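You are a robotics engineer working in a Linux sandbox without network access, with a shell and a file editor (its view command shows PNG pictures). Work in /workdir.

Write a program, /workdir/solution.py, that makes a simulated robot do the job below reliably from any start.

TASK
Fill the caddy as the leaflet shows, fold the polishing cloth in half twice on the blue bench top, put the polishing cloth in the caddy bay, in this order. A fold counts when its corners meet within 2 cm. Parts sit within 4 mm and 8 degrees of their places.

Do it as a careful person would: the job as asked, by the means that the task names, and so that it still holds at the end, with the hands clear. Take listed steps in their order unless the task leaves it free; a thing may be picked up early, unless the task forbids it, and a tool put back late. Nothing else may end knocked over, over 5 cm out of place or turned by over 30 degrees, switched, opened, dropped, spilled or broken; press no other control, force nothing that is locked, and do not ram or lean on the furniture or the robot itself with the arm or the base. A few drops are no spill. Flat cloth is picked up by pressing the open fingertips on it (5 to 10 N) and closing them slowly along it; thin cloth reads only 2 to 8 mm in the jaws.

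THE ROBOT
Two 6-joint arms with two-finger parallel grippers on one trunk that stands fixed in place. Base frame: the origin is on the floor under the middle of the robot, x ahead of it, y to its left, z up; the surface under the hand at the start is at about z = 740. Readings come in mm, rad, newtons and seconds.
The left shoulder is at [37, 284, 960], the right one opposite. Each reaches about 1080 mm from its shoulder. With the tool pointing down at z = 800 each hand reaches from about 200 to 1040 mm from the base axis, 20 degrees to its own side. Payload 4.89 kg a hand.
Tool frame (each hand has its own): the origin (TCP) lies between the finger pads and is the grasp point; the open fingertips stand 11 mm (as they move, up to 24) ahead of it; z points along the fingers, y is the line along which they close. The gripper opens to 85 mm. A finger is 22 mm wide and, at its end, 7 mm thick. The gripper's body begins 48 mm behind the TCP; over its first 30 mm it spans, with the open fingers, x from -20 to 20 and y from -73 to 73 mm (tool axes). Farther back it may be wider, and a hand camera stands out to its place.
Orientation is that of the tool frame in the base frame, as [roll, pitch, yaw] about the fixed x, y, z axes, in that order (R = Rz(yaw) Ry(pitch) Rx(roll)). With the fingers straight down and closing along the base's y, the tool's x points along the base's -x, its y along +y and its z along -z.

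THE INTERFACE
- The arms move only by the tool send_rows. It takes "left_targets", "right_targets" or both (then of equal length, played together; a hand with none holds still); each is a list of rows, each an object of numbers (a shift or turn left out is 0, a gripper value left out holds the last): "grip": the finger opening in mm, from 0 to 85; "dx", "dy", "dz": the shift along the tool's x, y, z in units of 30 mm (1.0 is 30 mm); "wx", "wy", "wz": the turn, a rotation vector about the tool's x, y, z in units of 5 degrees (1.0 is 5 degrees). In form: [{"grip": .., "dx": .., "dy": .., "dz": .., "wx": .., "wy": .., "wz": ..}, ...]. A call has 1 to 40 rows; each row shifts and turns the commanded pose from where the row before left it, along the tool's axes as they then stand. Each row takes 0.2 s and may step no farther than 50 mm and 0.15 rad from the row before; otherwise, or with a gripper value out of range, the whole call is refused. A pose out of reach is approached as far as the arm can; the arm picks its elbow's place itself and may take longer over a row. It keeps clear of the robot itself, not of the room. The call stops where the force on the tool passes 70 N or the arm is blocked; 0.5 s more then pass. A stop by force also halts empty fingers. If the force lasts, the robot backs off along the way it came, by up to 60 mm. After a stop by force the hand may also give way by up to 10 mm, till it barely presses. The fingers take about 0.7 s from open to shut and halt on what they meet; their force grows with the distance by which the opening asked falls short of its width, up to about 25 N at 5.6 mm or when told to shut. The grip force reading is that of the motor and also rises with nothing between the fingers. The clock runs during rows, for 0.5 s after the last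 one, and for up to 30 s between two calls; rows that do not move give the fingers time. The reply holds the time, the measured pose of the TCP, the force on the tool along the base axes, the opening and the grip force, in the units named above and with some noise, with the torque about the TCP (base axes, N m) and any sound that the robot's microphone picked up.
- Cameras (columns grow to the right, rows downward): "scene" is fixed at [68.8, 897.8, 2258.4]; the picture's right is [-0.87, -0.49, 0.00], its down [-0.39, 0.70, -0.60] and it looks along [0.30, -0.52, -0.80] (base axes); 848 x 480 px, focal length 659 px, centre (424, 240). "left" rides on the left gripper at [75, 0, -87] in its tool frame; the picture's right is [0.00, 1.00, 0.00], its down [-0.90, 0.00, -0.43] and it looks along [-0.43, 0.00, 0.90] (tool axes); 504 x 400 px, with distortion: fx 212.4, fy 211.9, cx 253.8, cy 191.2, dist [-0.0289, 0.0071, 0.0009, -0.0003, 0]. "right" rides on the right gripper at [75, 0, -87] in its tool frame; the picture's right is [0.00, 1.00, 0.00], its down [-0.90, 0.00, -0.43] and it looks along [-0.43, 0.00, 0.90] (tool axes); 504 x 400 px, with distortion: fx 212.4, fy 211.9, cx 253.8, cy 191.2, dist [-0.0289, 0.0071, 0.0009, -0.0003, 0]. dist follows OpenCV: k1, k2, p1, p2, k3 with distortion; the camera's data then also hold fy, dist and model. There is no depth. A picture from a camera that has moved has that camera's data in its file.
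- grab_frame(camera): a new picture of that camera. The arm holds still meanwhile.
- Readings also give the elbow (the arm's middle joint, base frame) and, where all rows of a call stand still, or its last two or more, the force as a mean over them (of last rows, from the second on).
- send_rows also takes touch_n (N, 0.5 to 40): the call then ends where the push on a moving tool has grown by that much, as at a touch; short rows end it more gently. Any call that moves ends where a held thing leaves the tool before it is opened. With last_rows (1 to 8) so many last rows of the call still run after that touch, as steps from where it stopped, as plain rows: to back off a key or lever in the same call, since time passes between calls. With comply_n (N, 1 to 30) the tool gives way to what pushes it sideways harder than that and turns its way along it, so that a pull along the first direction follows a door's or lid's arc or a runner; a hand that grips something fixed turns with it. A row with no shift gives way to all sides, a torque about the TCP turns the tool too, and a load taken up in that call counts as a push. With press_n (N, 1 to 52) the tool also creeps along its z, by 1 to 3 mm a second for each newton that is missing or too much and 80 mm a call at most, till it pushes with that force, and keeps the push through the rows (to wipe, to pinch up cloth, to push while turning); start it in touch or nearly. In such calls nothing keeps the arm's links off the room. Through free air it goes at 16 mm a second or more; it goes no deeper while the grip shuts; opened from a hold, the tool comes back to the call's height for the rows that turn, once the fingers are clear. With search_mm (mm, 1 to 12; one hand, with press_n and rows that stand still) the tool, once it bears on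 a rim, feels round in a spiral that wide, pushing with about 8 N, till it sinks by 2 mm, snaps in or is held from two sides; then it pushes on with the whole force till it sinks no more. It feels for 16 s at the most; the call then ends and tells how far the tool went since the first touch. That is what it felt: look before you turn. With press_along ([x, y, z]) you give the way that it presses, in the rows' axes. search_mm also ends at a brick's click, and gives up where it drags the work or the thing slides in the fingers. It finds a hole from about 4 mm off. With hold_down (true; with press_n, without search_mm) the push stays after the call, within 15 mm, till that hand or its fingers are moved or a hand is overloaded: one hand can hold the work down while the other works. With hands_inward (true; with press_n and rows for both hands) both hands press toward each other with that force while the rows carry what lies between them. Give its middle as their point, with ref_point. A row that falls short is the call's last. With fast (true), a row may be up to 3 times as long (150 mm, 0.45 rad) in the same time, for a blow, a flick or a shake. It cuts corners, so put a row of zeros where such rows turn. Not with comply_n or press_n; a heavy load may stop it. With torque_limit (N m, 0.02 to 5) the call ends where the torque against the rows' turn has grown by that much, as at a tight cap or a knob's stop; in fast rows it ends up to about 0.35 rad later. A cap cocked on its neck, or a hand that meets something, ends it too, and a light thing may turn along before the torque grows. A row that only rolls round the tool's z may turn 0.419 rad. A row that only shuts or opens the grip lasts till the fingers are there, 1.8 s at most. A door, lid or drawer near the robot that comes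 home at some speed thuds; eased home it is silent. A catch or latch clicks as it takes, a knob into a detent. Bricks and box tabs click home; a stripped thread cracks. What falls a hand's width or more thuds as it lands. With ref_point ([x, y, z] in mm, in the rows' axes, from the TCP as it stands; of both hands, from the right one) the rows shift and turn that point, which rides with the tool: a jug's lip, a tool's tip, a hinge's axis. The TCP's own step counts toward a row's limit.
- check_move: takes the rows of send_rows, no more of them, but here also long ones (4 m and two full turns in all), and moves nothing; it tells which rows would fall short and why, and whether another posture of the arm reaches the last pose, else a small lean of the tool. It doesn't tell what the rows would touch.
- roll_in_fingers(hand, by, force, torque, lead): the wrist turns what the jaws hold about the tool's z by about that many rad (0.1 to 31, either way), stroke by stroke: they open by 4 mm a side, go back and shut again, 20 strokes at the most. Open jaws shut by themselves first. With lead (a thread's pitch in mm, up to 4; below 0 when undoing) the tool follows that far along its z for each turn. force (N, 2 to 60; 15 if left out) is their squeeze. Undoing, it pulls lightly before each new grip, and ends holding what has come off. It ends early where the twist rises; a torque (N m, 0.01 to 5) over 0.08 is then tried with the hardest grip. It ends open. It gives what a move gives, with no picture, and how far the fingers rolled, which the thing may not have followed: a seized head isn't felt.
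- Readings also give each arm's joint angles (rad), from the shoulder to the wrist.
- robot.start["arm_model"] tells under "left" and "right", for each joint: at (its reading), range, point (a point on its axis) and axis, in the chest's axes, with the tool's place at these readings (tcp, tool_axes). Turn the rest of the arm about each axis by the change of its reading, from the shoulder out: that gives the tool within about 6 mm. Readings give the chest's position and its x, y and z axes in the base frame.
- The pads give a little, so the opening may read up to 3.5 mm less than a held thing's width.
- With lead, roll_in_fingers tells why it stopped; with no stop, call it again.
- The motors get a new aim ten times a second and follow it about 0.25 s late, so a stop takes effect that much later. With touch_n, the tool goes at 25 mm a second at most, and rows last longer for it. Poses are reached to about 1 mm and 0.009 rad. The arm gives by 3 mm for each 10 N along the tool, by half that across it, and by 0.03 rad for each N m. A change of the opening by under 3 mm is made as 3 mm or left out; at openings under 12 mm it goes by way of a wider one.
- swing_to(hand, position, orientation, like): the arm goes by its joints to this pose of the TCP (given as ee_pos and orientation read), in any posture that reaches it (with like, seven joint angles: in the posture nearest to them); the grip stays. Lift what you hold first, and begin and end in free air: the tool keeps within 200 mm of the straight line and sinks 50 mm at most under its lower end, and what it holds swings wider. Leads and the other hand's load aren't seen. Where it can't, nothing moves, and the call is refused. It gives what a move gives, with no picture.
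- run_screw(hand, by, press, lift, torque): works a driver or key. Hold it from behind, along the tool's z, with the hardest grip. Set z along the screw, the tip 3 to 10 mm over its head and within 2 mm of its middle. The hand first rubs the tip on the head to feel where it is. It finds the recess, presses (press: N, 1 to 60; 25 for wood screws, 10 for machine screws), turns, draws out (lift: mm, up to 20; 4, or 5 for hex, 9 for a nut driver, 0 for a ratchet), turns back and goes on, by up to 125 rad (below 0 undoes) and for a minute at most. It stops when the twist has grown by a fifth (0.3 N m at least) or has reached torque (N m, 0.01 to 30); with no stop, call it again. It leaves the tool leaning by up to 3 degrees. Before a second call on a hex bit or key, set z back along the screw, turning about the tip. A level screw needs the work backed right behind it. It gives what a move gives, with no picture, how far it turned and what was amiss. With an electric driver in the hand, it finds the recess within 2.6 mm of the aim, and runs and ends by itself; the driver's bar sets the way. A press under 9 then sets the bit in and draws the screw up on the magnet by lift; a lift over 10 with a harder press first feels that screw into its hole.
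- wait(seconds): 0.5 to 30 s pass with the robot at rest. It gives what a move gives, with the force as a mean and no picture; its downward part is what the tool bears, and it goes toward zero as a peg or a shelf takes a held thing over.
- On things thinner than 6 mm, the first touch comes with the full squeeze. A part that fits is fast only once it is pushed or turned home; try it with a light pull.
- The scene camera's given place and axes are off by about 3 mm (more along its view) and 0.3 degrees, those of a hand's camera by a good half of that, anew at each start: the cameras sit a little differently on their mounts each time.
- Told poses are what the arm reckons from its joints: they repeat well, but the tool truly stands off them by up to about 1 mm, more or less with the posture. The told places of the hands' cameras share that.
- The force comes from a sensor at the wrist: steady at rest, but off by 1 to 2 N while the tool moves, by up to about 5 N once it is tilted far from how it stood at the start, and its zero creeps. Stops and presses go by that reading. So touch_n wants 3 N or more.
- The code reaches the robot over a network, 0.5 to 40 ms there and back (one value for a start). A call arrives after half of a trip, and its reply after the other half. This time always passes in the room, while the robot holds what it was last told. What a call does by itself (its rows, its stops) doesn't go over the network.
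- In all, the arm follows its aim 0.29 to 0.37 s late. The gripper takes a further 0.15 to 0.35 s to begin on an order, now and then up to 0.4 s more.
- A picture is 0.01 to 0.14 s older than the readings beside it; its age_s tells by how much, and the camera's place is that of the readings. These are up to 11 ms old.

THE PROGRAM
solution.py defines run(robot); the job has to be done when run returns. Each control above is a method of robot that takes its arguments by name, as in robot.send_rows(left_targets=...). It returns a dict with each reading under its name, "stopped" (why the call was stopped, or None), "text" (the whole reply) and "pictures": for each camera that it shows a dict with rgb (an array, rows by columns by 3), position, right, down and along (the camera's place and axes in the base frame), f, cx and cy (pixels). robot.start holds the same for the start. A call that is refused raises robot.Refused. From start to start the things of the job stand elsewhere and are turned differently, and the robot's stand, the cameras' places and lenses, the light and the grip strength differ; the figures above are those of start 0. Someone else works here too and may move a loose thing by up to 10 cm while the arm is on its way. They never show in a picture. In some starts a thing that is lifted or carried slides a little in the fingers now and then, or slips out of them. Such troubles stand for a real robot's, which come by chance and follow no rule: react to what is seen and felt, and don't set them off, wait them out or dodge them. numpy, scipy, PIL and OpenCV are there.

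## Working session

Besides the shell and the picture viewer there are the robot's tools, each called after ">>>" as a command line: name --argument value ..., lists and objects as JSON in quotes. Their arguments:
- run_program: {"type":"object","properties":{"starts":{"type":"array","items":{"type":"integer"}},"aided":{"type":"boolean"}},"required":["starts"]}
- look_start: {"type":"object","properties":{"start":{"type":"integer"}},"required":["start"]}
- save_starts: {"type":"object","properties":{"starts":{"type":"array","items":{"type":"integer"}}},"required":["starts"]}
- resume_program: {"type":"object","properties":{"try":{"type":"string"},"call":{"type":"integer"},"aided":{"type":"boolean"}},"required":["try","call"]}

Start 0 reads:
time: 0.0
left_ee_pos: [521.0, 205.9, 1085.6]
left_orientation: [3.14, 0.002, 3.141]
left_force: [0.0, 0.0, 0.0]
left_wrist_torque: [0.0, 0.0, 0.0]
left_opening: 85.0
left_grip_force: 0.0
left_joint angles: [0.168, 0.005, 0.0, 1.712, 1.719, 1.573, 0.169]
left_elbow: [60.9, 413.0, 1385.0]
right_ee_pos: [531.9, -301.2, 1081.0]
right_orientation: [-3.142, 0.0, 3.142]
right_force: [0.0, 0.0, 0.0]
right_wrist_torque: [0.0, 0.0, 0.0]
right_opening: 85.0
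right_grip_force: 0.0
right_joint angles: [-0.031, -0.045, 0.0, 1.773, 1.728, 1.571, -0.031]
right_elbow: [41.1, -412.0, 1384.8]
chest position: [-0.2, 0.0, 960.0]
chest axes: [[1.0, 0.0, 0.0], [0.0, 1.0, 0.0], [0.0, 0.0, 1.0]]
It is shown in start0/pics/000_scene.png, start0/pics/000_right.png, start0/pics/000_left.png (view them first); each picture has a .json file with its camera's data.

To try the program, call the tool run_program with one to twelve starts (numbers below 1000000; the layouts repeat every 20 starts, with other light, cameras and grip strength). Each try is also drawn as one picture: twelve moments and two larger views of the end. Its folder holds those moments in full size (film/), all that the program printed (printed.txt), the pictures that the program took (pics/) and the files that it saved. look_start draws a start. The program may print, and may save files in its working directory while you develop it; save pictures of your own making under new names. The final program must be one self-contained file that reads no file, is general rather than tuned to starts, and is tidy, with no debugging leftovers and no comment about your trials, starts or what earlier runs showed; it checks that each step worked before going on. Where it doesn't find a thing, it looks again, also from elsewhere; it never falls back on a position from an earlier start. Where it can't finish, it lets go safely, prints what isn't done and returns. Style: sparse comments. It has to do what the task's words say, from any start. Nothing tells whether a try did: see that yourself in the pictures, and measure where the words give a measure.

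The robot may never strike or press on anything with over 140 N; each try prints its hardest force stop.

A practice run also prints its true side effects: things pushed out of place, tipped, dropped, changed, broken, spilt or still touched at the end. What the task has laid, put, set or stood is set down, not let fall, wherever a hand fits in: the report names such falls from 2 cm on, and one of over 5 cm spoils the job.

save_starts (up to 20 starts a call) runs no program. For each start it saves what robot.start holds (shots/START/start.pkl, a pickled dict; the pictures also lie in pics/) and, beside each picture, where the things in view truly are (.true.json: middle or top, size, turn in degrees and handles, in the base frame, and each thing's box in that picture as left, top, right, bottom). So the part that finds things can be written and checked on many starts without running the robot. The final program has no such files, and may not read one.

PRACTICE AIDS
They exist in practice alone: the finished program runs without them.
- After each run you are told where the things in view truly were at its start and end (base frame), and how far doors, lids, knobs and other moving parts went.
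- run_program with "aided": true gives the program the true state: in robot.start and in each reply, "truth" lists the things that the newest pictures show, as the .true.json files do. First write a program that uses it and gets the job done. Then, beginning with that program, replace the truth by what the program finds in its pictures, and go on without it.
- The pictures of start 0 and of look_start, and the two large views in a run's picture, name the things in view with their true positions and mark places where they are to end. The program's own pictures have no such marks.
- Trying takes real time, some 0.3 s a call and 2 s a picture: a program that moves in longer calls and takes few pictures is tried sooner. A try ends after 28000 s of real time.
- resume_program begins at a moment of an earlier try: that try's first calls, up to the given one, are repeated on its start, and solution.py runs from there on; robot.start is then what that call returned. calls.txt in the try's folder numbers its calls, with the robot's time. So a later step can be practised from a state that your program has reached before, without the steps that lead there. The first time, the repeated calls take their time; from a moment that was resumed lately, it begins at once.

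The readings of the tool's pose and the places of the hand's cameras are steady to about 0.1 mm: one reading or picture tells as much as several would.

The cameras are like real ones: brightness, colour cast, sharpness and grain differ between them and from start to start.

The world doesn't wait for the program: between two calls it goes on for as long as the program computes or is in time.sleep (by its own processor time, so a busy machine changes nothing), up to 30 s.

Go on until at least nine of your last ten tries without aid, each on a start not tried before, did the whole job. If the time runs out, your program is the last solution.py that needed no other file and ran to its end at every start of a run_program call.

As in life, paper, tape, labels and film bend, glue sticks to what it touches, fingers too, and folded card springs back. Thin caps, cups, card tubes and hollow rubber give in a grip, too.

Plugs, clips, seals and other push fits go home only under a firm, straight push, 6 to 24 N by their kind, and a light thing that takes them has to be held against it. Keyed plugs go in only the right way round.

```bash
cd /workdir; ls -laR . | head -50; cat start0/pics/*.json; nproc; free -g; python3 -c "import cv2, numpy, scipy; print(cv2.__version__, numpy.__version__, scipy.__version__)"; python3 --version
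```

```text
.:
total 16
drwxr-xr-x  4 agent agent 4096 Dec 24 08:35 .
drwxr-xr-x 22 root  root  4096 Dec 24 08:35 ..
drwxr-xr-x  2 agent agent 4096 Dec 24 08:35 pics
drwxr-xr-x  3 agent agent 4096 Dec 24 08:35 start0

./pics:
total 8
drwxr-xr-x 2 agent agent 4096 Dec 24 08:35 .
drwxr-xr-x 4 agent agent 4096 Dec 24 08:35 ..

./start0:
total 12
drwxr-xr-x 3 agent agent 4096 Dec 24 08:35 .
drwxr-xr-x 4 agent agent 4096 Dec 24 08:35 ..
drwxr-xr-x 2 agent agent 4096 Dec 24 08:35 pics

./start0/pics:
total 1172
drwxr-xr-x 2 agent agent   4096 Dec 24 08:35 .
drwxr-xr-x 3 agent agent   4096 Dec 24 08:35 ..
-rw-r--r-- 1 agent agent    270 Jan  1  1970 000_left.json
-rw-r--r-- 1 agent agent 257611 Jan  1  1970 000_left.png
-rw-r--r-- 1 agent agent    274 Jan  1  1970 000_right.json
-rw-r--r-- 1 agent agent 272147 Jan  1  1970 000_right.png
-rw-r--r-- 1 agent agent    196 Jan  1  1970 000_scene.json
-rw-r--r-- 1 agent agent 645591 Jan  1  1970 000_scene.png
{"position": [445.6, 205.6, 1173.3], "right": [0.0002, 1.0, 0.001], "down": [0.9022, -0.0006, 0.4313], "along": [0.4313, 0.0008, -0.9022], "f": 212.4, "cx": 253.8, "cy": 191.2, "fy": 211.9, "dist": [-0.0289, 0.0071, 0.0009, -0.0003, 0], "model": "radial", "age_s": 0.04}{"position": [457.2, -299.9, 1168.2], "right": [0.0005, 1.0, -0.0001], "down": [0.9032, -0.0005, 0.4292], "along": [0.4292, -0.0004, -0.9032], "f": 212.4, "cx": 253.8, "cy": 191.2, "fy": 211.9, "dist": [-0.0289, 0.0071, 0.0009, -0.0003, 0], "model": "radial", "age_s": 0.04}{"position": [68.8, 897.8, 2258.4], "right": [-0.8704, -0.4924, 0.0], "down": [-0.3936, 0.6959, -0.6007], "along": [0.2958, -0.5228, -0.7995], "f": 659.4, "cx": 424.0, "cy": 240.0, "age_s": 0.104}2
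               total        used        free      shared  buff/cache   available
Mem:               3           0           3           0           0           3
Swap:              0           0           0
4.12.0 2.3.5 1.16.1
Python 3.13.15
```

View /workdir/start0/pics/000_scene.png

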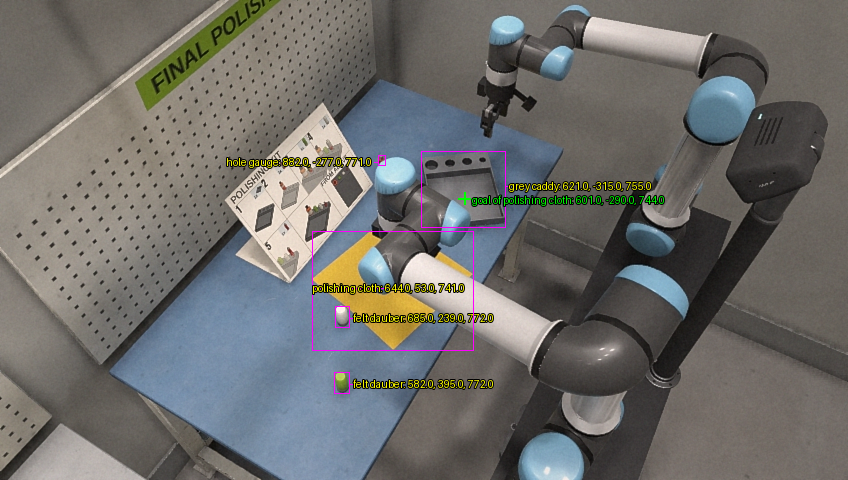

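View /workdir/start0/pics/000_right.png

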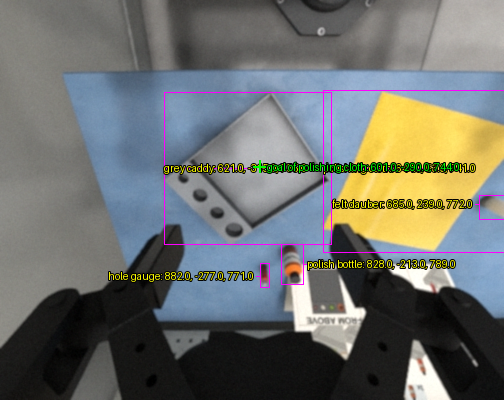

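View /workdir/start0/pics/000_left.png

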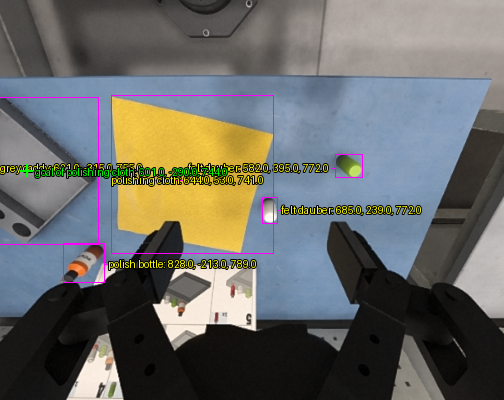

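>>> save_starts --starts '[0,1,2,3,4,5,6,7,8,9,10,11,12,13,14,15,16,17,18,19]'

```text
shots/0: start.pkl, pics/000_scene.true.json, pics/000_right.true.json, pics/000_left.true.json
shots/1: start.pkl, pics/000_scene.true.json, pics/000_right.true.json, pics/000_left.true.json
shots/2: start.pkl, pics/000_scene.true.json, pics/000_right.true.json, pics/000_left.true.json
shots/3: start.pkl, pics/000_scene.true.json, pics/000_right.true.json, pics/000_left.true.json
shots/4: start.pkl, pics/000_scene.true.json, pics/000_right.true.json, pics/000_left.true.json
shots/5: start.pkl, pics/000_scene.true.json, pics/000_right.true.json, pics/000_left.true.json
shots/6: start.pkl, pics/000_scene.true.json, pics/000_right.true.json, pics/000_left.true.json
shots/7: start.pkl, pics/000_scene.true.json, pics/000_right.true.json, pics/000_left.true.json
shots/8: start.pkl, pics/000_scene.true.json, pics/000_right.true.json, pics/000_left.true.json
shots/9: start.pkl, pics/000_scene.true.json, pics/000_right.true.json, pics/000_left.true.json
shots/10: start.pkl, pics/000_scene.true.json, pics/000_right.true.json, pics/000_left.true.json
shots/11: start.pkl, pics/000_scene.true.json, pics/000_right.true.json, pics/000_left.true.json
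shots/12: start.pkl, pics/000_scene.true.json, pics/000_right.true.json, pics/000_left.true.json
shots/13: start.pkl, pics/000_scene.true.json, pics/000_right.true.json, pics/000_left.true.json
shots/14: start.pkl, pics/000_scene.true.json, pics/000_right.true.json, pics/000_left.true.json
shots/15: start.pkl, pics/000_scene.true.json, pics/000_right.true.json, pics/000_left.true.json
shots/16: start.pkl, pics/000_scene.true.json, pics/000_right.true.json, pics/000_left.true.json
shots/17: start.pkl, pics/000_scene.true.json, pics/000_right.true.json, pics/000_left.true.json
shots/18: start.pkl, pics/000_scene.true.json, pics/000_right.true.json, pics/000_left.true.json
shots/19: start.pkl, pics/000_scene.true.json, pics/000_right.true.json, pics/000_left.true.json
```

```bash
cd /workdir; ls shots/0 shots/0/pics; for f in shots/0/pics/*.true.json; do echo $f; cat $f; echo; done; python3 -c "
import pickle
d=pickle.load(open('shots/0/start.pkl','rb'))
for k,v in d.items():
    if k=='pictures':
        for c,p in v.items(): print(c,{a:(b if a!='rgb' else (b.shape,b.dtype)) for a,b in p.items()})
    else: print(k,':',v)
"
```

```text
shots/0:
pics
start.pkl

shots/0/pics:
000_left.json
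000_left.png
000_left.true.json
000_right.json
000_right.png
000_right.true.json
000_scene.json
000_scene.png
000_scene.true.json
shots/0/pics/000_left.true.json
{"time_s": 0.0, "things": [{"name": "grey caddy", "centre": [621.0, -315.0, 755.0], "size": [210.0, 270.0, 30.0], "yaw": -143.0, "tilt": 0, "foot_top_z": [740.0, 770.0], "box": [-15, 97, 98, 244]}, {"name": "polish bottle", "centre": [828.0, -213.0, 789.0], "size": [40.0, 40.0, 98.0], "yaw": -179.0, "tilt": 0, "foot_top_z": [740.0, 838.0], "box": [63, 243, 104, 282]}, {"name": "felt dauber", "centre": [582.0, 395.0, 772.0], "size": [30.0, 30.0, 64.0], "yaw": 178.0, "tilt": 0, "foot_top_z": [740.0, 804.0], "box": [335, 154, 362, 177]}, {"name": "felt dauber", "centre": [685.0, 239.0, 772.0], "size": [30.0, 30.0, 64.0], "yaw": -124.0, "tilt": 0, "foot_top_z": [740.0, 804.0], "box": [262, 197, 277, 223]}, {"name": "hole gauge", "centre": [882.0, -277.0, 771.0], "size": [20.0, 20.0, 63.0], "yaw": 75.0, "tilt": 0, "foot_top_z": [740.0, 803.0]}, {"name": "polishing cloth", "centre": [644.0, 53.0, 741.0], "corners": [[455.0, -65.0, 741.0], [761.0, -134.0, 741.0], [834.0, 170.0, 742.0], [527.0, 245.0, 741.0]], "top_z": 751.0, "own_corners": [[527.0, 245.0, 741.0], [455.0, -65.0, 741.0], [761.0, -134.0, 741.0], [834.0, 170.0, 742.0]], "lies_open": 0.99, "box": [111, 95, 273, 253]}, {"name": "blue bench top", "top": [770.0, 0.0, 740.0], "size": [1280.0, 680.0], "yaw": 90.0}, {"name": "caddy bay", "top": [601.0, -290.0, 744.0], "size": [200.0, 195.0], "yaw": 37.0}]}
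shots/0/pics/000_right.true.json
{"time_s": 0.0, "things": [{"name": "grey caddy", "centre": [621.0, -315.0, 755.0], "size": [210.0, 270.0, 30.0], "yaw": -143.0, "tilt": 0, "foot_top_z": [740.0, 770.0], "box": [164, 92, 331, 244]}, {"name": "polish bottle", "centre": [828.0, -213.0, 789.0], "size": [40.0, 40.0, 98.0], "yaw": -179.0, "tilt": 0, "foot_top_z": [740.0, 838.0], "box": [281, 244, 303, 284]}, {"name": "felt dauber", "centre": [582.0, 395.0, 772.0], "size": [30.0, 30.0, 64.0], "yaw": 178.0, "tilt": 0, "foot_top_z": [740.0, 804.0]}, {"name": "felt dauber", "centre": [685.0, 239.0, 772.0], "size": [30.0, 30.0, 64.0], "yaw": -124.0, "tilt": 0, "foot_top_z": [740.0, 804.0], "box": [479, 195, 522, 219]}, {"name": "hole gauge", "centre": [882.0, -277.0, 771.0], "size": [20.0, 20.0, 63.0], "yaw": 75.0, "tilt": 0, "foot_top_z": [740.0, 803.0], "box": [260, 263, 269, 287]}, {"name": "polishing cloth", "centre": [644.0, 53.0, 741.0], "corners": [[455.0, -65.0, 741.0], [761.0, -134.0, 741.0], [834.0, 170.0, 742.0], [527.0, 245.0, 741.0]], "top_z": 751.0, "own_corners": [[527.0, 245.0, 741.0], [455.0, -65.0, 741.0], [761.0, -134.0, 741.0], [834.0, 170.0, 742.0]], "lies_open": 0.99, "box": [323, 90, 522, 252]}, {"name": "blue bench top", "top": [770.0, 0.0, 740.0], "size": [1280.0, 680.0], "yaw": 90.0}, {"name": "caddy bay", "top": [601.0, -290.0, 744.0], "size": [200.0, 195.0], "yaw": 37.0}]}
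shots/0/pics/000_scene.true.json
{"time_s": 0.0, "things": [{"name": "grey caddy", "centre": [621.0, -315.0, 755.0], "size": [210.0, 270.0, 30.0], "yaw": -143.0, "tilt": 0, "foot_top_z": [740.0, 770.0], "box": [421, 151, 505, 227]}, {"name": "polish bottle", "centre": [828.0, -213.0, 789.0], "size": [40.0, 40.0, 98.0], "yaw": -179.0, "tilt": 0, "foot_top_z": [740.0, 838.0]}, {"name": "felt dauber", "centre": [582.0, 395.0, 772.0], "size": [30.0, 30.0, 64.0], "yaw": 178.0, "tilt": 0, "foot_top_z": [740.0, 804.0], "box": [334, 372, 349, 393]}, {"name": "felt dauber", "centre": [685.0, 239.0, 772.0], "size": [30.0, 30.0, 64.0], "yaw": -124.0, "tilt": 0, "foot_top_z": [740.0, 804.0], "box": [335, 306, 349, 327]}, {"name": "hole gauge", "centre": [882.0, -277.0, 771.0], "size": [20.0, 20.0, 63.0], "yaw": 75.0, "tilt": 0, "foot_top_z": [740.0, 803.0], "box": [378, 155, 385, 165]}, {"name": "polishing cloth", "centre": [644.0, 53.0, 741.0], "corners": [[455.0, -65.0, 741.0], [761.0, -134.0, 741.0], [834.0, 170.0, 742.0], [527.0, 245.0, 741.0]], "top_z": 751.0, "own_corners": [[527.0, 245.0, 741.0], [455.0, -65.0, 741.0], [761.0, -134.0, 741.0], [834.0, 170.0, 742.0]], "lies_open": 0.99, "box": [312, 231, 473, 350]}, {"name": "blue bench top", "top": [770.0, 0.0, 740.0], "size": [1280.0, 680.0], "yaw": 90.0}, {"name": "caddy bay", "top": [601.0, -290.0, 744.0], "size": [200.0, 195.0], "yaw": 37.0}]}
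stopped : None
text : time: 0.0
left_ee_pos: [521.0, 205.9, 1085.6]
left_orientation: [3.14, 0.002, 3.141]
left_force: [0.0, 0.0, 0.0]
left_wrist_torque: [0.0, 0.0, 0.0]
left_opening: 85.0
left_grip_force: 0.0
left_joint angles: [0.168, 0.005, 0.0, 1.712, 1.719, 1.573, 0.169]
left_elbow: [60.9, 413.0, 1385.0]
right_ee_pos: [531.9, -301.2, 1081.0]
right_orientation: [-3.142, 0.0, 3.142]
right_force: [0.0, 0.0, 0.0]
right_wrist_torque: [0.0, 0.0, 0.0]
right_opening: 85.0
right_grip_force: 0.0
right_joint angles: [-0.031, -0.045, 0.0, 1.773, 1.728, 1.571, -0.031]
right_elbow: [41.1, -412.0, 1384.8]
chest position: [-0.2, 0.0, 960.0]
chest axes: [[1.0, 0.0, 0.0], [0.0, 1.0, 0.0], [0.0, 0.0, 1.0]]
time : 0.0
left_ee_pos : [521.0, 205.9, 1085.6]
left_orientation : [3.14, 0.002, 3.141]
left_force : [0.0, 0.0, 0.0]
left_wrist_torque : [0.0, 0.0, 0.0]
left_opening : 85.0
left_grip_force : 0.0
left_joint angles : [0.168, 0.005, 0.0, 1.712, 1.719, 1.573, 0.169]
left_elbow : [60.9, 413.0, 1385.0]
right_ee_pos : [531.9, -301.2, 1081.0]
right_orientation : [-3.142, 0.0, 3.142]
right_force : [0.0, 0.0, 0.0]
right_wrist_torque : [0.0, 0.0, 0.0]
right_opening : 85.0
right_grip_force : 0.0
right_joint angles : [-0.031, -0.045, 0.0, 1.773, 1.728, 1.571, -0.031]
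right_elbow : [41.1, -412.0, 1384.8]
chest position : [-0.2, 0.0, 960.0]
chest axes : [[1.0, 0.0, 0.0], [0.0, 1.0, 0.0], [0.0, 0.0, 1.0]]
scene {'position': array([  68.8,  897.8, 2258.4]), 'right': array([-0.8704, -0.4924,  0.    ]), 'down': array([-0.3936,  0.6959, -0.6007]), 'along': array([ 0.2958, -0.5228, -0.7995]), 'f': 659.4, 'cx': 424.0, 'cy': 240.0, 'age_s': 0.104, 'rgb': ((480, 848, 3), dtype('uint8'))}
right {'position': array([ 457.2, -299.9, 1168.2]), 'right': array([ 5.e-04,  1.e+00, -1.e-04]), 'down': array([ 9.032e-01, -5.000e-04,  4.292e-01]), 'along': array([ 4.292e-01, -4.000e-04, -9.032e-01]), 'f': 212.4, 'cx': 253.8, 'cy': 191.2, 'fy': 211.9, 'dist': array([-0.0289,  0.0071,  0.0009, -0.0003,  0.    ]), 'model': 'radial', 'age_s': 0.04, 'rgb': ((400, 504, 3), dtype('uint8'))}
left {'position': array([ 445.6,  205.6, 1173.3]), 'right': array([2.e-04, 1.e+00, 1.e-03]), 'down': array([ 9.022e-01, -6.000e-04,  4.313e-01]), 'along': array([ 4.313e-01,  8.000e-04, -9.022e-01]), 'f': 212.4, 'cx': 253.8, 'cy': 191.2, 'fy': 211.9, 'dist': array([-0.0289,  0.0071,  0.0009, -0.0003,  0.    ]), 'model': 'radial', 'age_s': 0.04, 'rgb': ((400, 504, 3), dtype('uint8'))}
arm_model : {'left': {'at': [0.16825, 0.00524, 0.0, 1.71304, 1.71985, 1.57202, 0.16877], 'range': [[-2.96706, 2.96706], [-1.65806, 1.95477], [0.0, 0.0], [0.03491, 2.86234], [-1.15192, 4.76475], [-2.96706, 2.96706], [-3.05433, 3.05433]], 'point': [[60.0, 420.0, 0.0], [36.9, 283.9, 0.0], [36.9, 283.9, 0.0], [61.0, 412.7, 425.0], [443.3, 347.8, 367.4], [422.0, 222.6, 367.4], [520.8, 206.0, 267.6]], 'axis': [[0.0, 0.0, -1.0], [0.1674, 0.9859, 0.0], [0.0, 0.0, 0.0], [0.1674, 0.9859, 0.0], [-0.1674, -0.9859, 0.0], [0.9859, -0.1674, 0.0017], [-0.0019, -0.001, 1.0]], 'slides': [False, False, False, False,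 False, False, False], 'tcp': [521.1, 206.1, 125.6], 'tool_axes': [[-1.0, -0.0006, -0.0019], [-0.0006, 1.0, 0.001], [0.0019, 0.001, -1.0]]}, 'right': {'at': [-0.03211, -0.04555, 0.0, 1.7736, 1.72788, 1.5708, -0.03211], 'range': [[-2.96706, 2.96706], [-1.65806, 1.95477], [0.0, 0.0], [0.03491, 2.86234], [-1.15192, 4.76475], [-2.96706, 2.96706], [-3.05433, 3.05433]], 'point': [[60.0, -420.0, 0.0], [64.4, -282.1, 0.0], [64.4, -282.1, 0.0], [40.9, -412.4, 424.6], [427.9, -424.8, 363.1], [431.9, -297.9, 363.1], [531.9, -301.1, 263.1]], 'axis': [[0.0, 0.0, 1.0], [0.0321, 0.9995, 0.0], [0.0, 0.0, 0.0], [0.0321, 0.9995, 0.0], [-0.0321, -0.9995, 0.0], [-0.9995, 0.0321, 0.0004], [-0.0004, 0.0001, -1.0]], 'slides': [False, False, False, False, False, False, False], 'tcp': [531.8, -301.1, 121.1], 'tool_axes': [[-1.0, -0.0001, 0.0004], [-0.0001, 1.0, 0.0001], [-0.0004, 0.0001, -1.0]]}}
```

```bash
cd /workdir; mkdir -p v; python3 -c "
import pickle,numpy as np,cv2
for b in range(4):
    ims=[]
    for s in range(b*6,min(20,b*6+6)):
        d=pickle.load(open(f'shots/{s}/start.pkl','rb'))
        im=d['pictures']['scene']['rgb'][:,:,::-1].copy()
        cv2.putText(im,str(s),(10,30),0,1,(0,0,255),2)
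        ims.append(im)
    while len(ims)%2: ims.append(ims[0]*0)
    cv2.imwrite(f'v/scene{b}.png',np.vstack([np.hstack(ims[i:i+2]) for i in range(0,len(ims),2)]))
"
```

```text
(no output)
```

View /workdir/v/scene0.png

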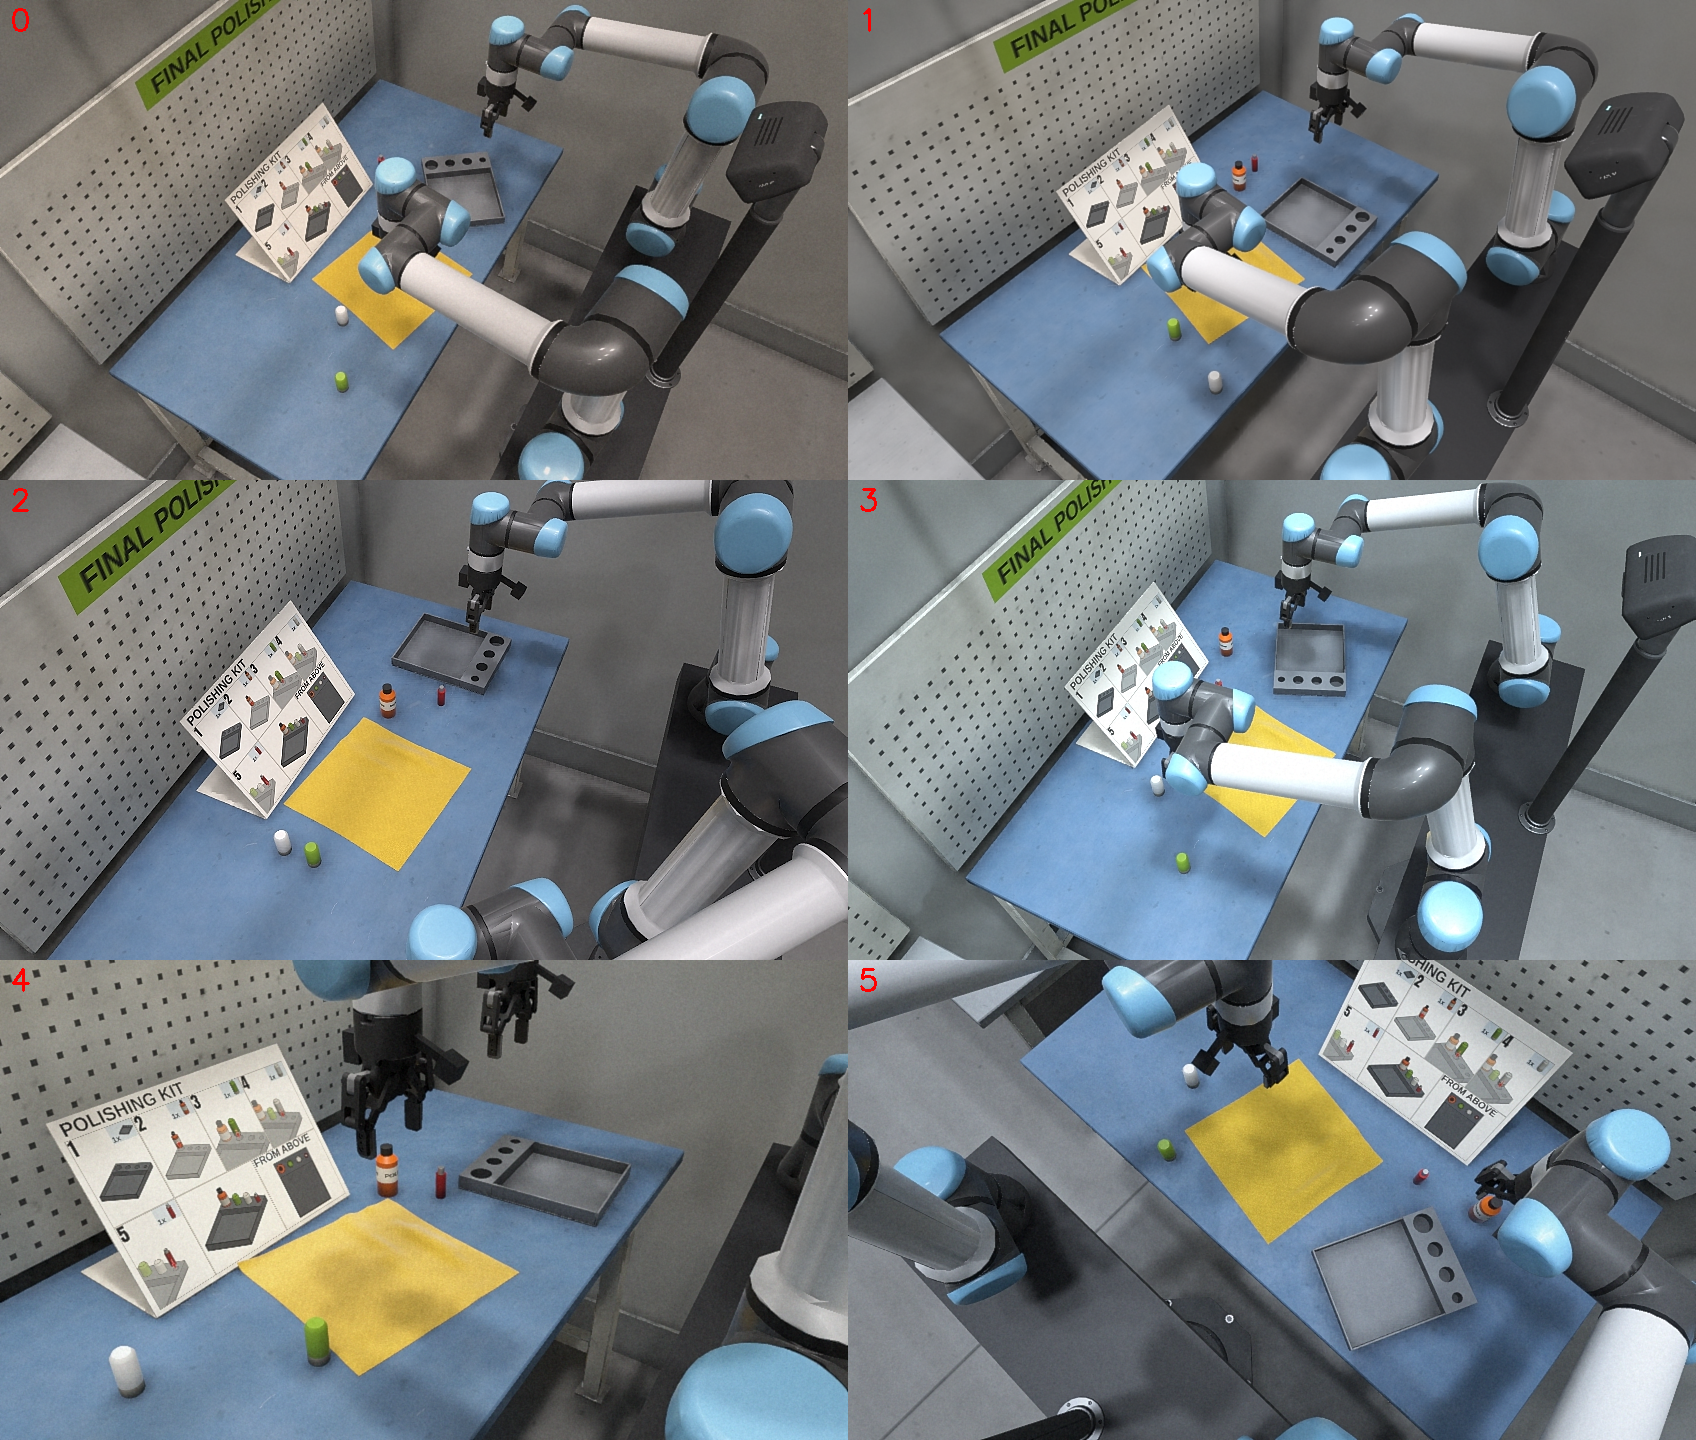

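View /workdir/v/scene1.png

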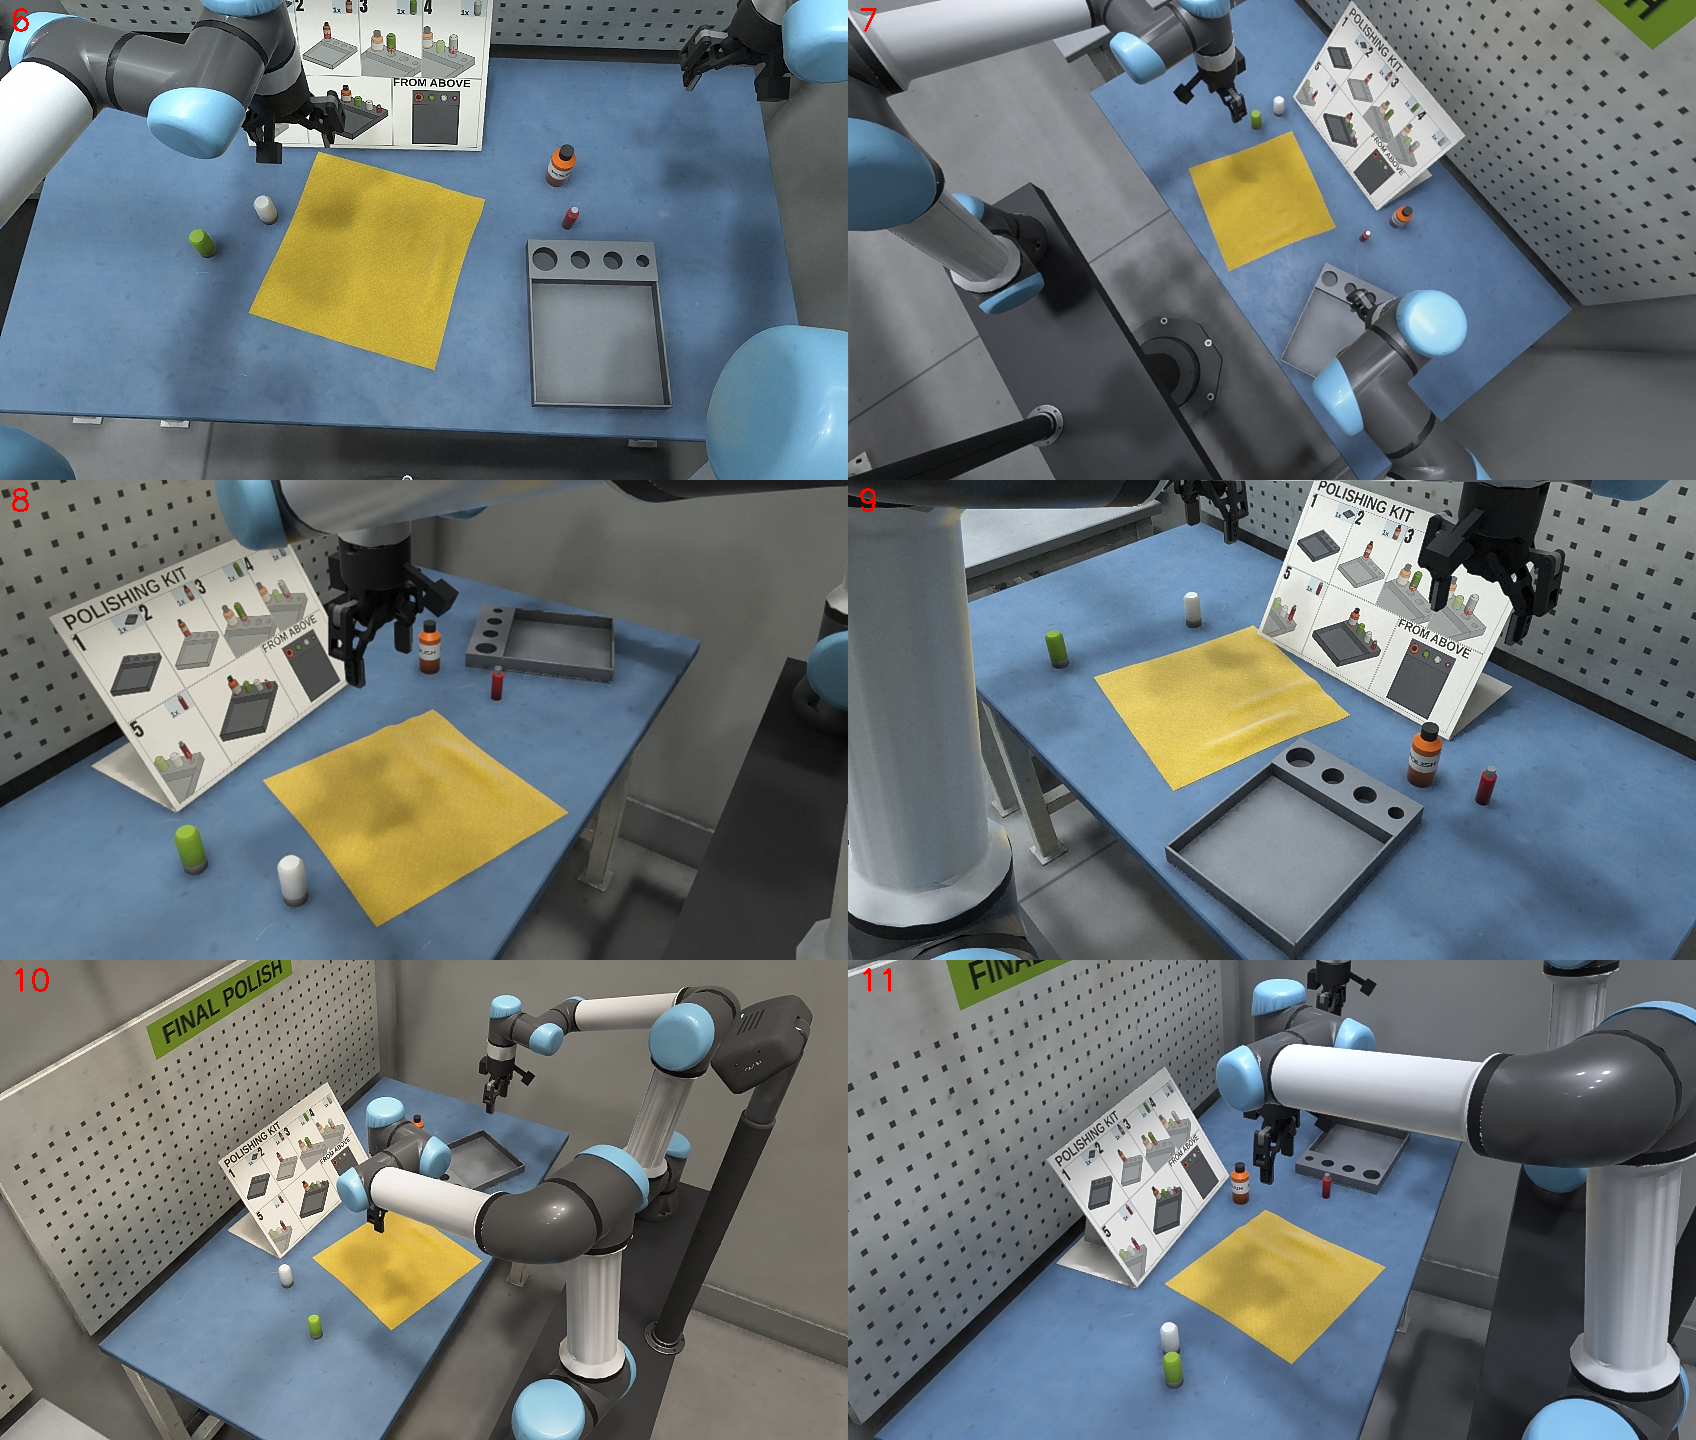

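View /workdir/v/scene2.png

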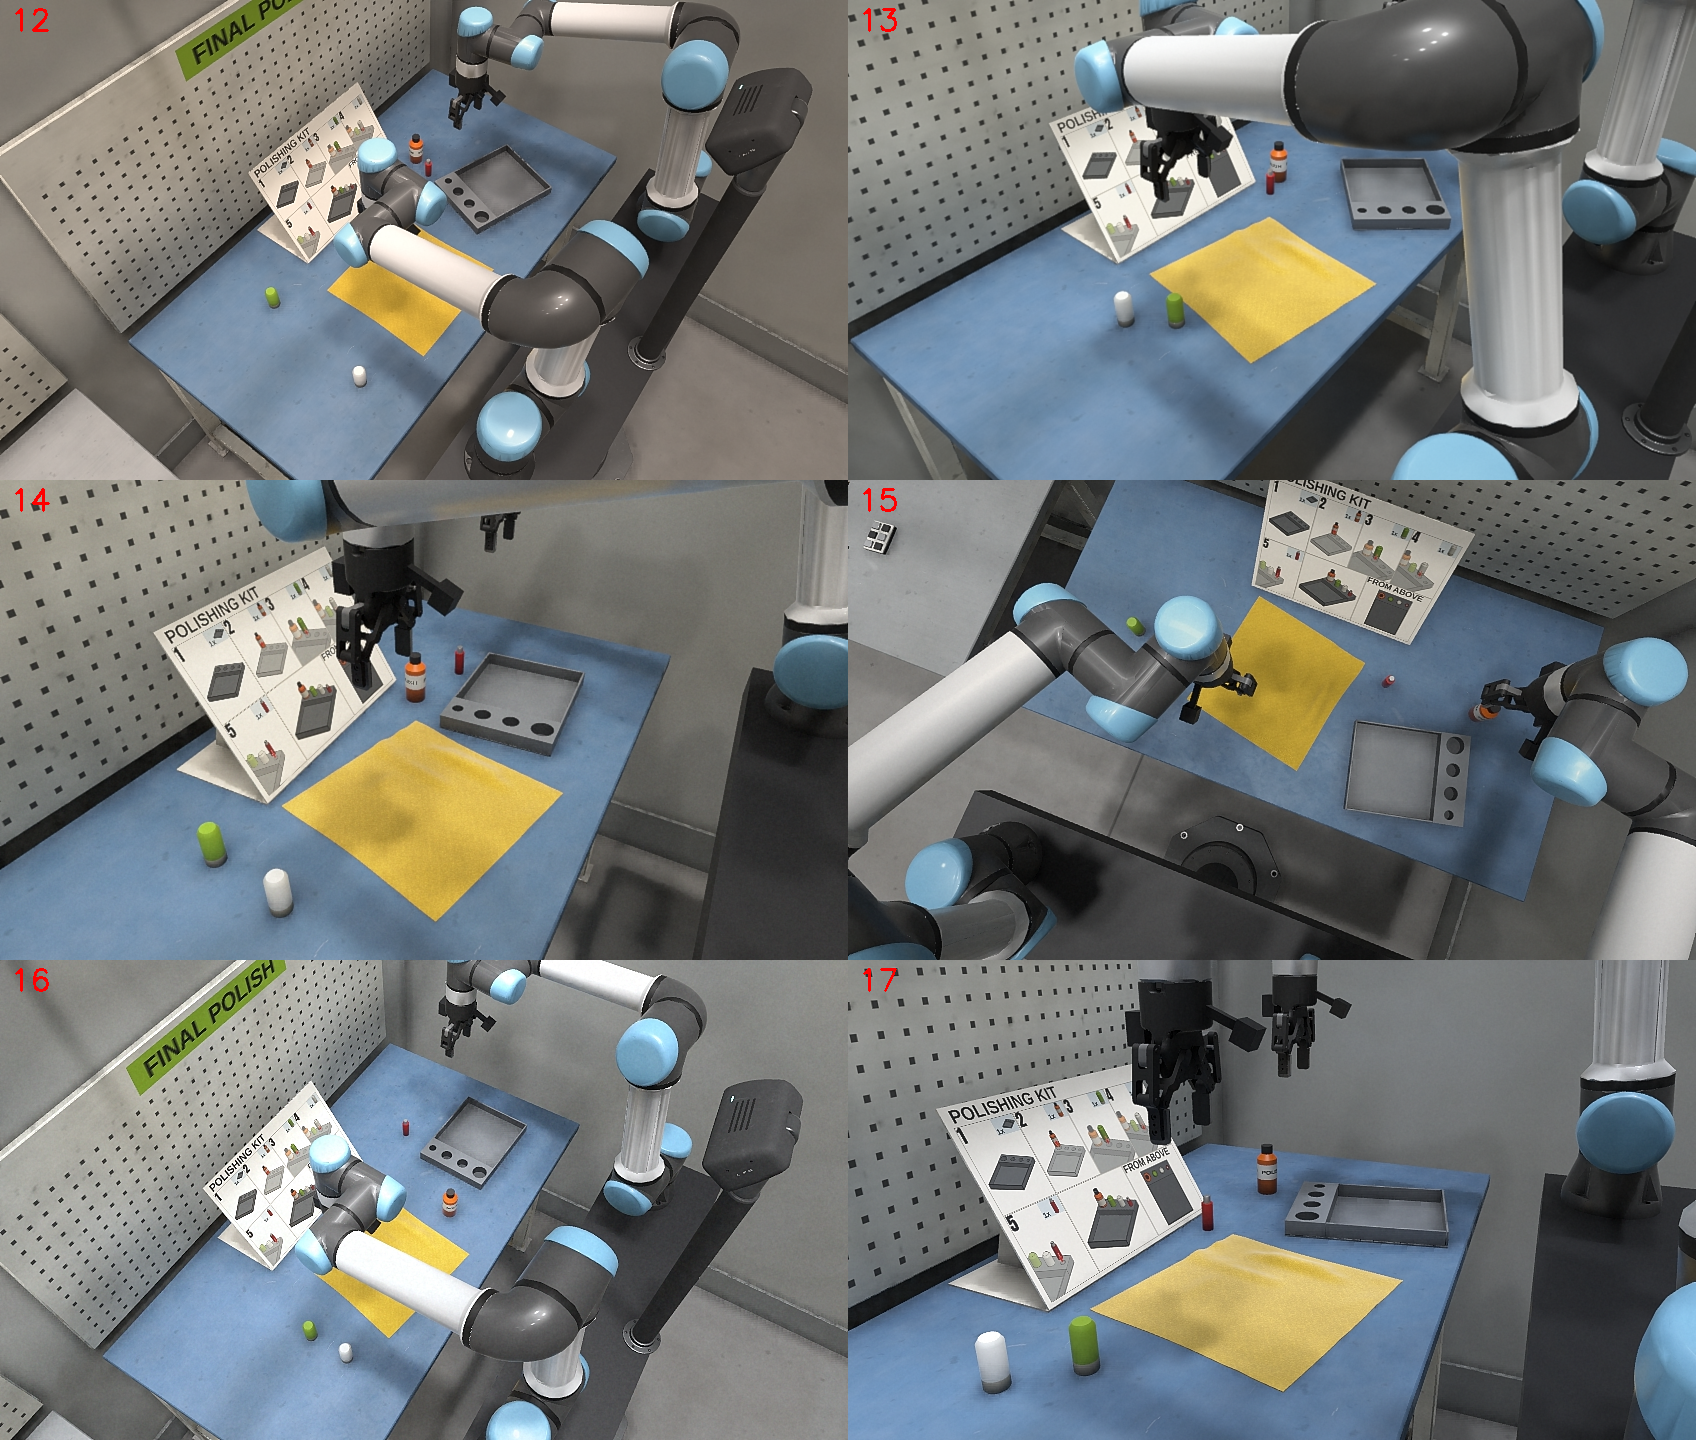

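```bash
cd /workdir; python3 -c "
import pickle,json,numpy as np
for s in range(20):
    d=pickle.load(open(f'shots/{s}/start.pkl','rb'))
    t=json.load(open(f'shots/{s}/pics/000_scene.true.json'))['things']
    print('==',s,'L',d['left_ee_pos'],np.round(d['left_orientation'],1),'R',d['right_ee_pos'],np.round(d['right_orientation'],1),d['chest position'],'cam',d['pictures']['scene']['position'],d['pictures']['scene']['f'],d['pictures']['left']['f'])
    o=''
    for x in t:
        n=x['name']
        if n=='polishing cloth': o+=' cloth'+str(np.array(x['corners'])[:,:2].astype(int).tolist())+str(x['top_z'])
        elif 'centre' in x: o+=' '+n.split()[1]+str([int(v) for v in x['centre']])+(str(x['yaw']) if 'caddy' in n else '')+str([int(v) for v in x['size']][1:])
        else: o+=' '+n[-3:]+str([int(v) for v in x['top']])+str(x['size'])+str(x['yaw'])
    print(o.replace(', ',','))
"
```

```text
== 0 L [521.0, 205.9, 1085.6] [3.1 0.  3.1] R [531.9, -301.2, 1081.0] [-3.1  0.   3.1] [-0.2, 0.0, 960.0] cam [  68.8  897.8 2258.4] 659.4 212.4
 caddy[621,-315,755]-143.0[270,30] bottle[828,-213,789][40,98] dauber[582,395,772][30,64] dauber[685,239,772][30,64] gauge[882,-277,771][20,63] cloth[[455,-65],[761,-134],[834,170],[527,245]]751.0 top[770,0,740][1280.0,680.0]90.0 bay[601,-290,744][200.0,195.0]37.0
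== 1 L [568.1, 235.3, 1000.1] [-3.1  0.  -3.1] R [609.6, -283.2, 1049.3] [-3.1  0.  -3.1] [-0.1, 0.2, 960.2] cam [-103.6  851.9 2126.2] 659.4 212.4
 caddy[595,-242,755]90.0[270,30] bottle[866,-219,789][40,98] dauber[648,289,772][30,64] dauber[473,336,772][30,64] gauge[878,-306,771][20,63] cloth[[502,-56],[809,-120],[877,185],[569,255]]751.0 top[770,0,740][1280.0,680.0]90.0 bay[627,-242,744][200.0,195.0]-90.0
== 2 L [407.4, 586.9, 1017.6] [-3.1  0.   3.1] R [645.9, -281.0, 1007.5] [-3.1  0.  -3.1] [-0.2, -0.0, 959.8] cam [ 315.5  867.1 1999.6] 659.4 212.4
 caddy[754,-399,755]88.0[270,30] bottle[827,-137,789][40,98] dauber[794,311,772][30,64] dauber[867,311,772][30,64] gauge[715,-220,771][20,63] cloth[[569,-51],[879,-100],[932,209],[620,263]]751.0 top[820,50,740][1280.0,680.0]90.0 bay[786,-401,744][200.0,195.0]-92.0
== 3 L [679.1, 336.8, 1023.5] [3.1 0.  3.1] R [668.2, -232.2, 982.1] [ 3.1  0.  -3.1] [0.1, -0.1, 960.0] cam [ 177.5  986.6 2238. ] 659.4 212.4
 caddy[636,-294,755]22.0[270,30] bottle[883,-221,789][40,98] dauber[652,457,772][30,64] dauber[817,297,772][30,64] gauge[827,-65,771][20,63] cloth[[439,-10],[746,-78],[817,227],[510,301]]751.0 top[770,50,740][1280.0,680.0]90.0 bay[649,-324,744][200.0,195.0]-158.0
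== 4 L [509.7, 234.1, 1032.6] [-3.1  0.   3.1] R [544.5, -130.8, 1041.1] [ 3.1  0.  -3.1] [-0.1, 0.2, 960.2] cam [  83.8  798.5 1366.8] 659.4 212.4Traceback (most recent call last):
  File "<string>", line 11, in <module>
    elif 'centre' in x: o+=' '+n.split()[1]+str([int(v) for v in x['centre']])+(str(x['yaw']) if 'caddy' in n else '')+str([int(v) for v in x['size']][1:])
                               ~~~~~~~~~^^^
IndexError: list index out of range
```

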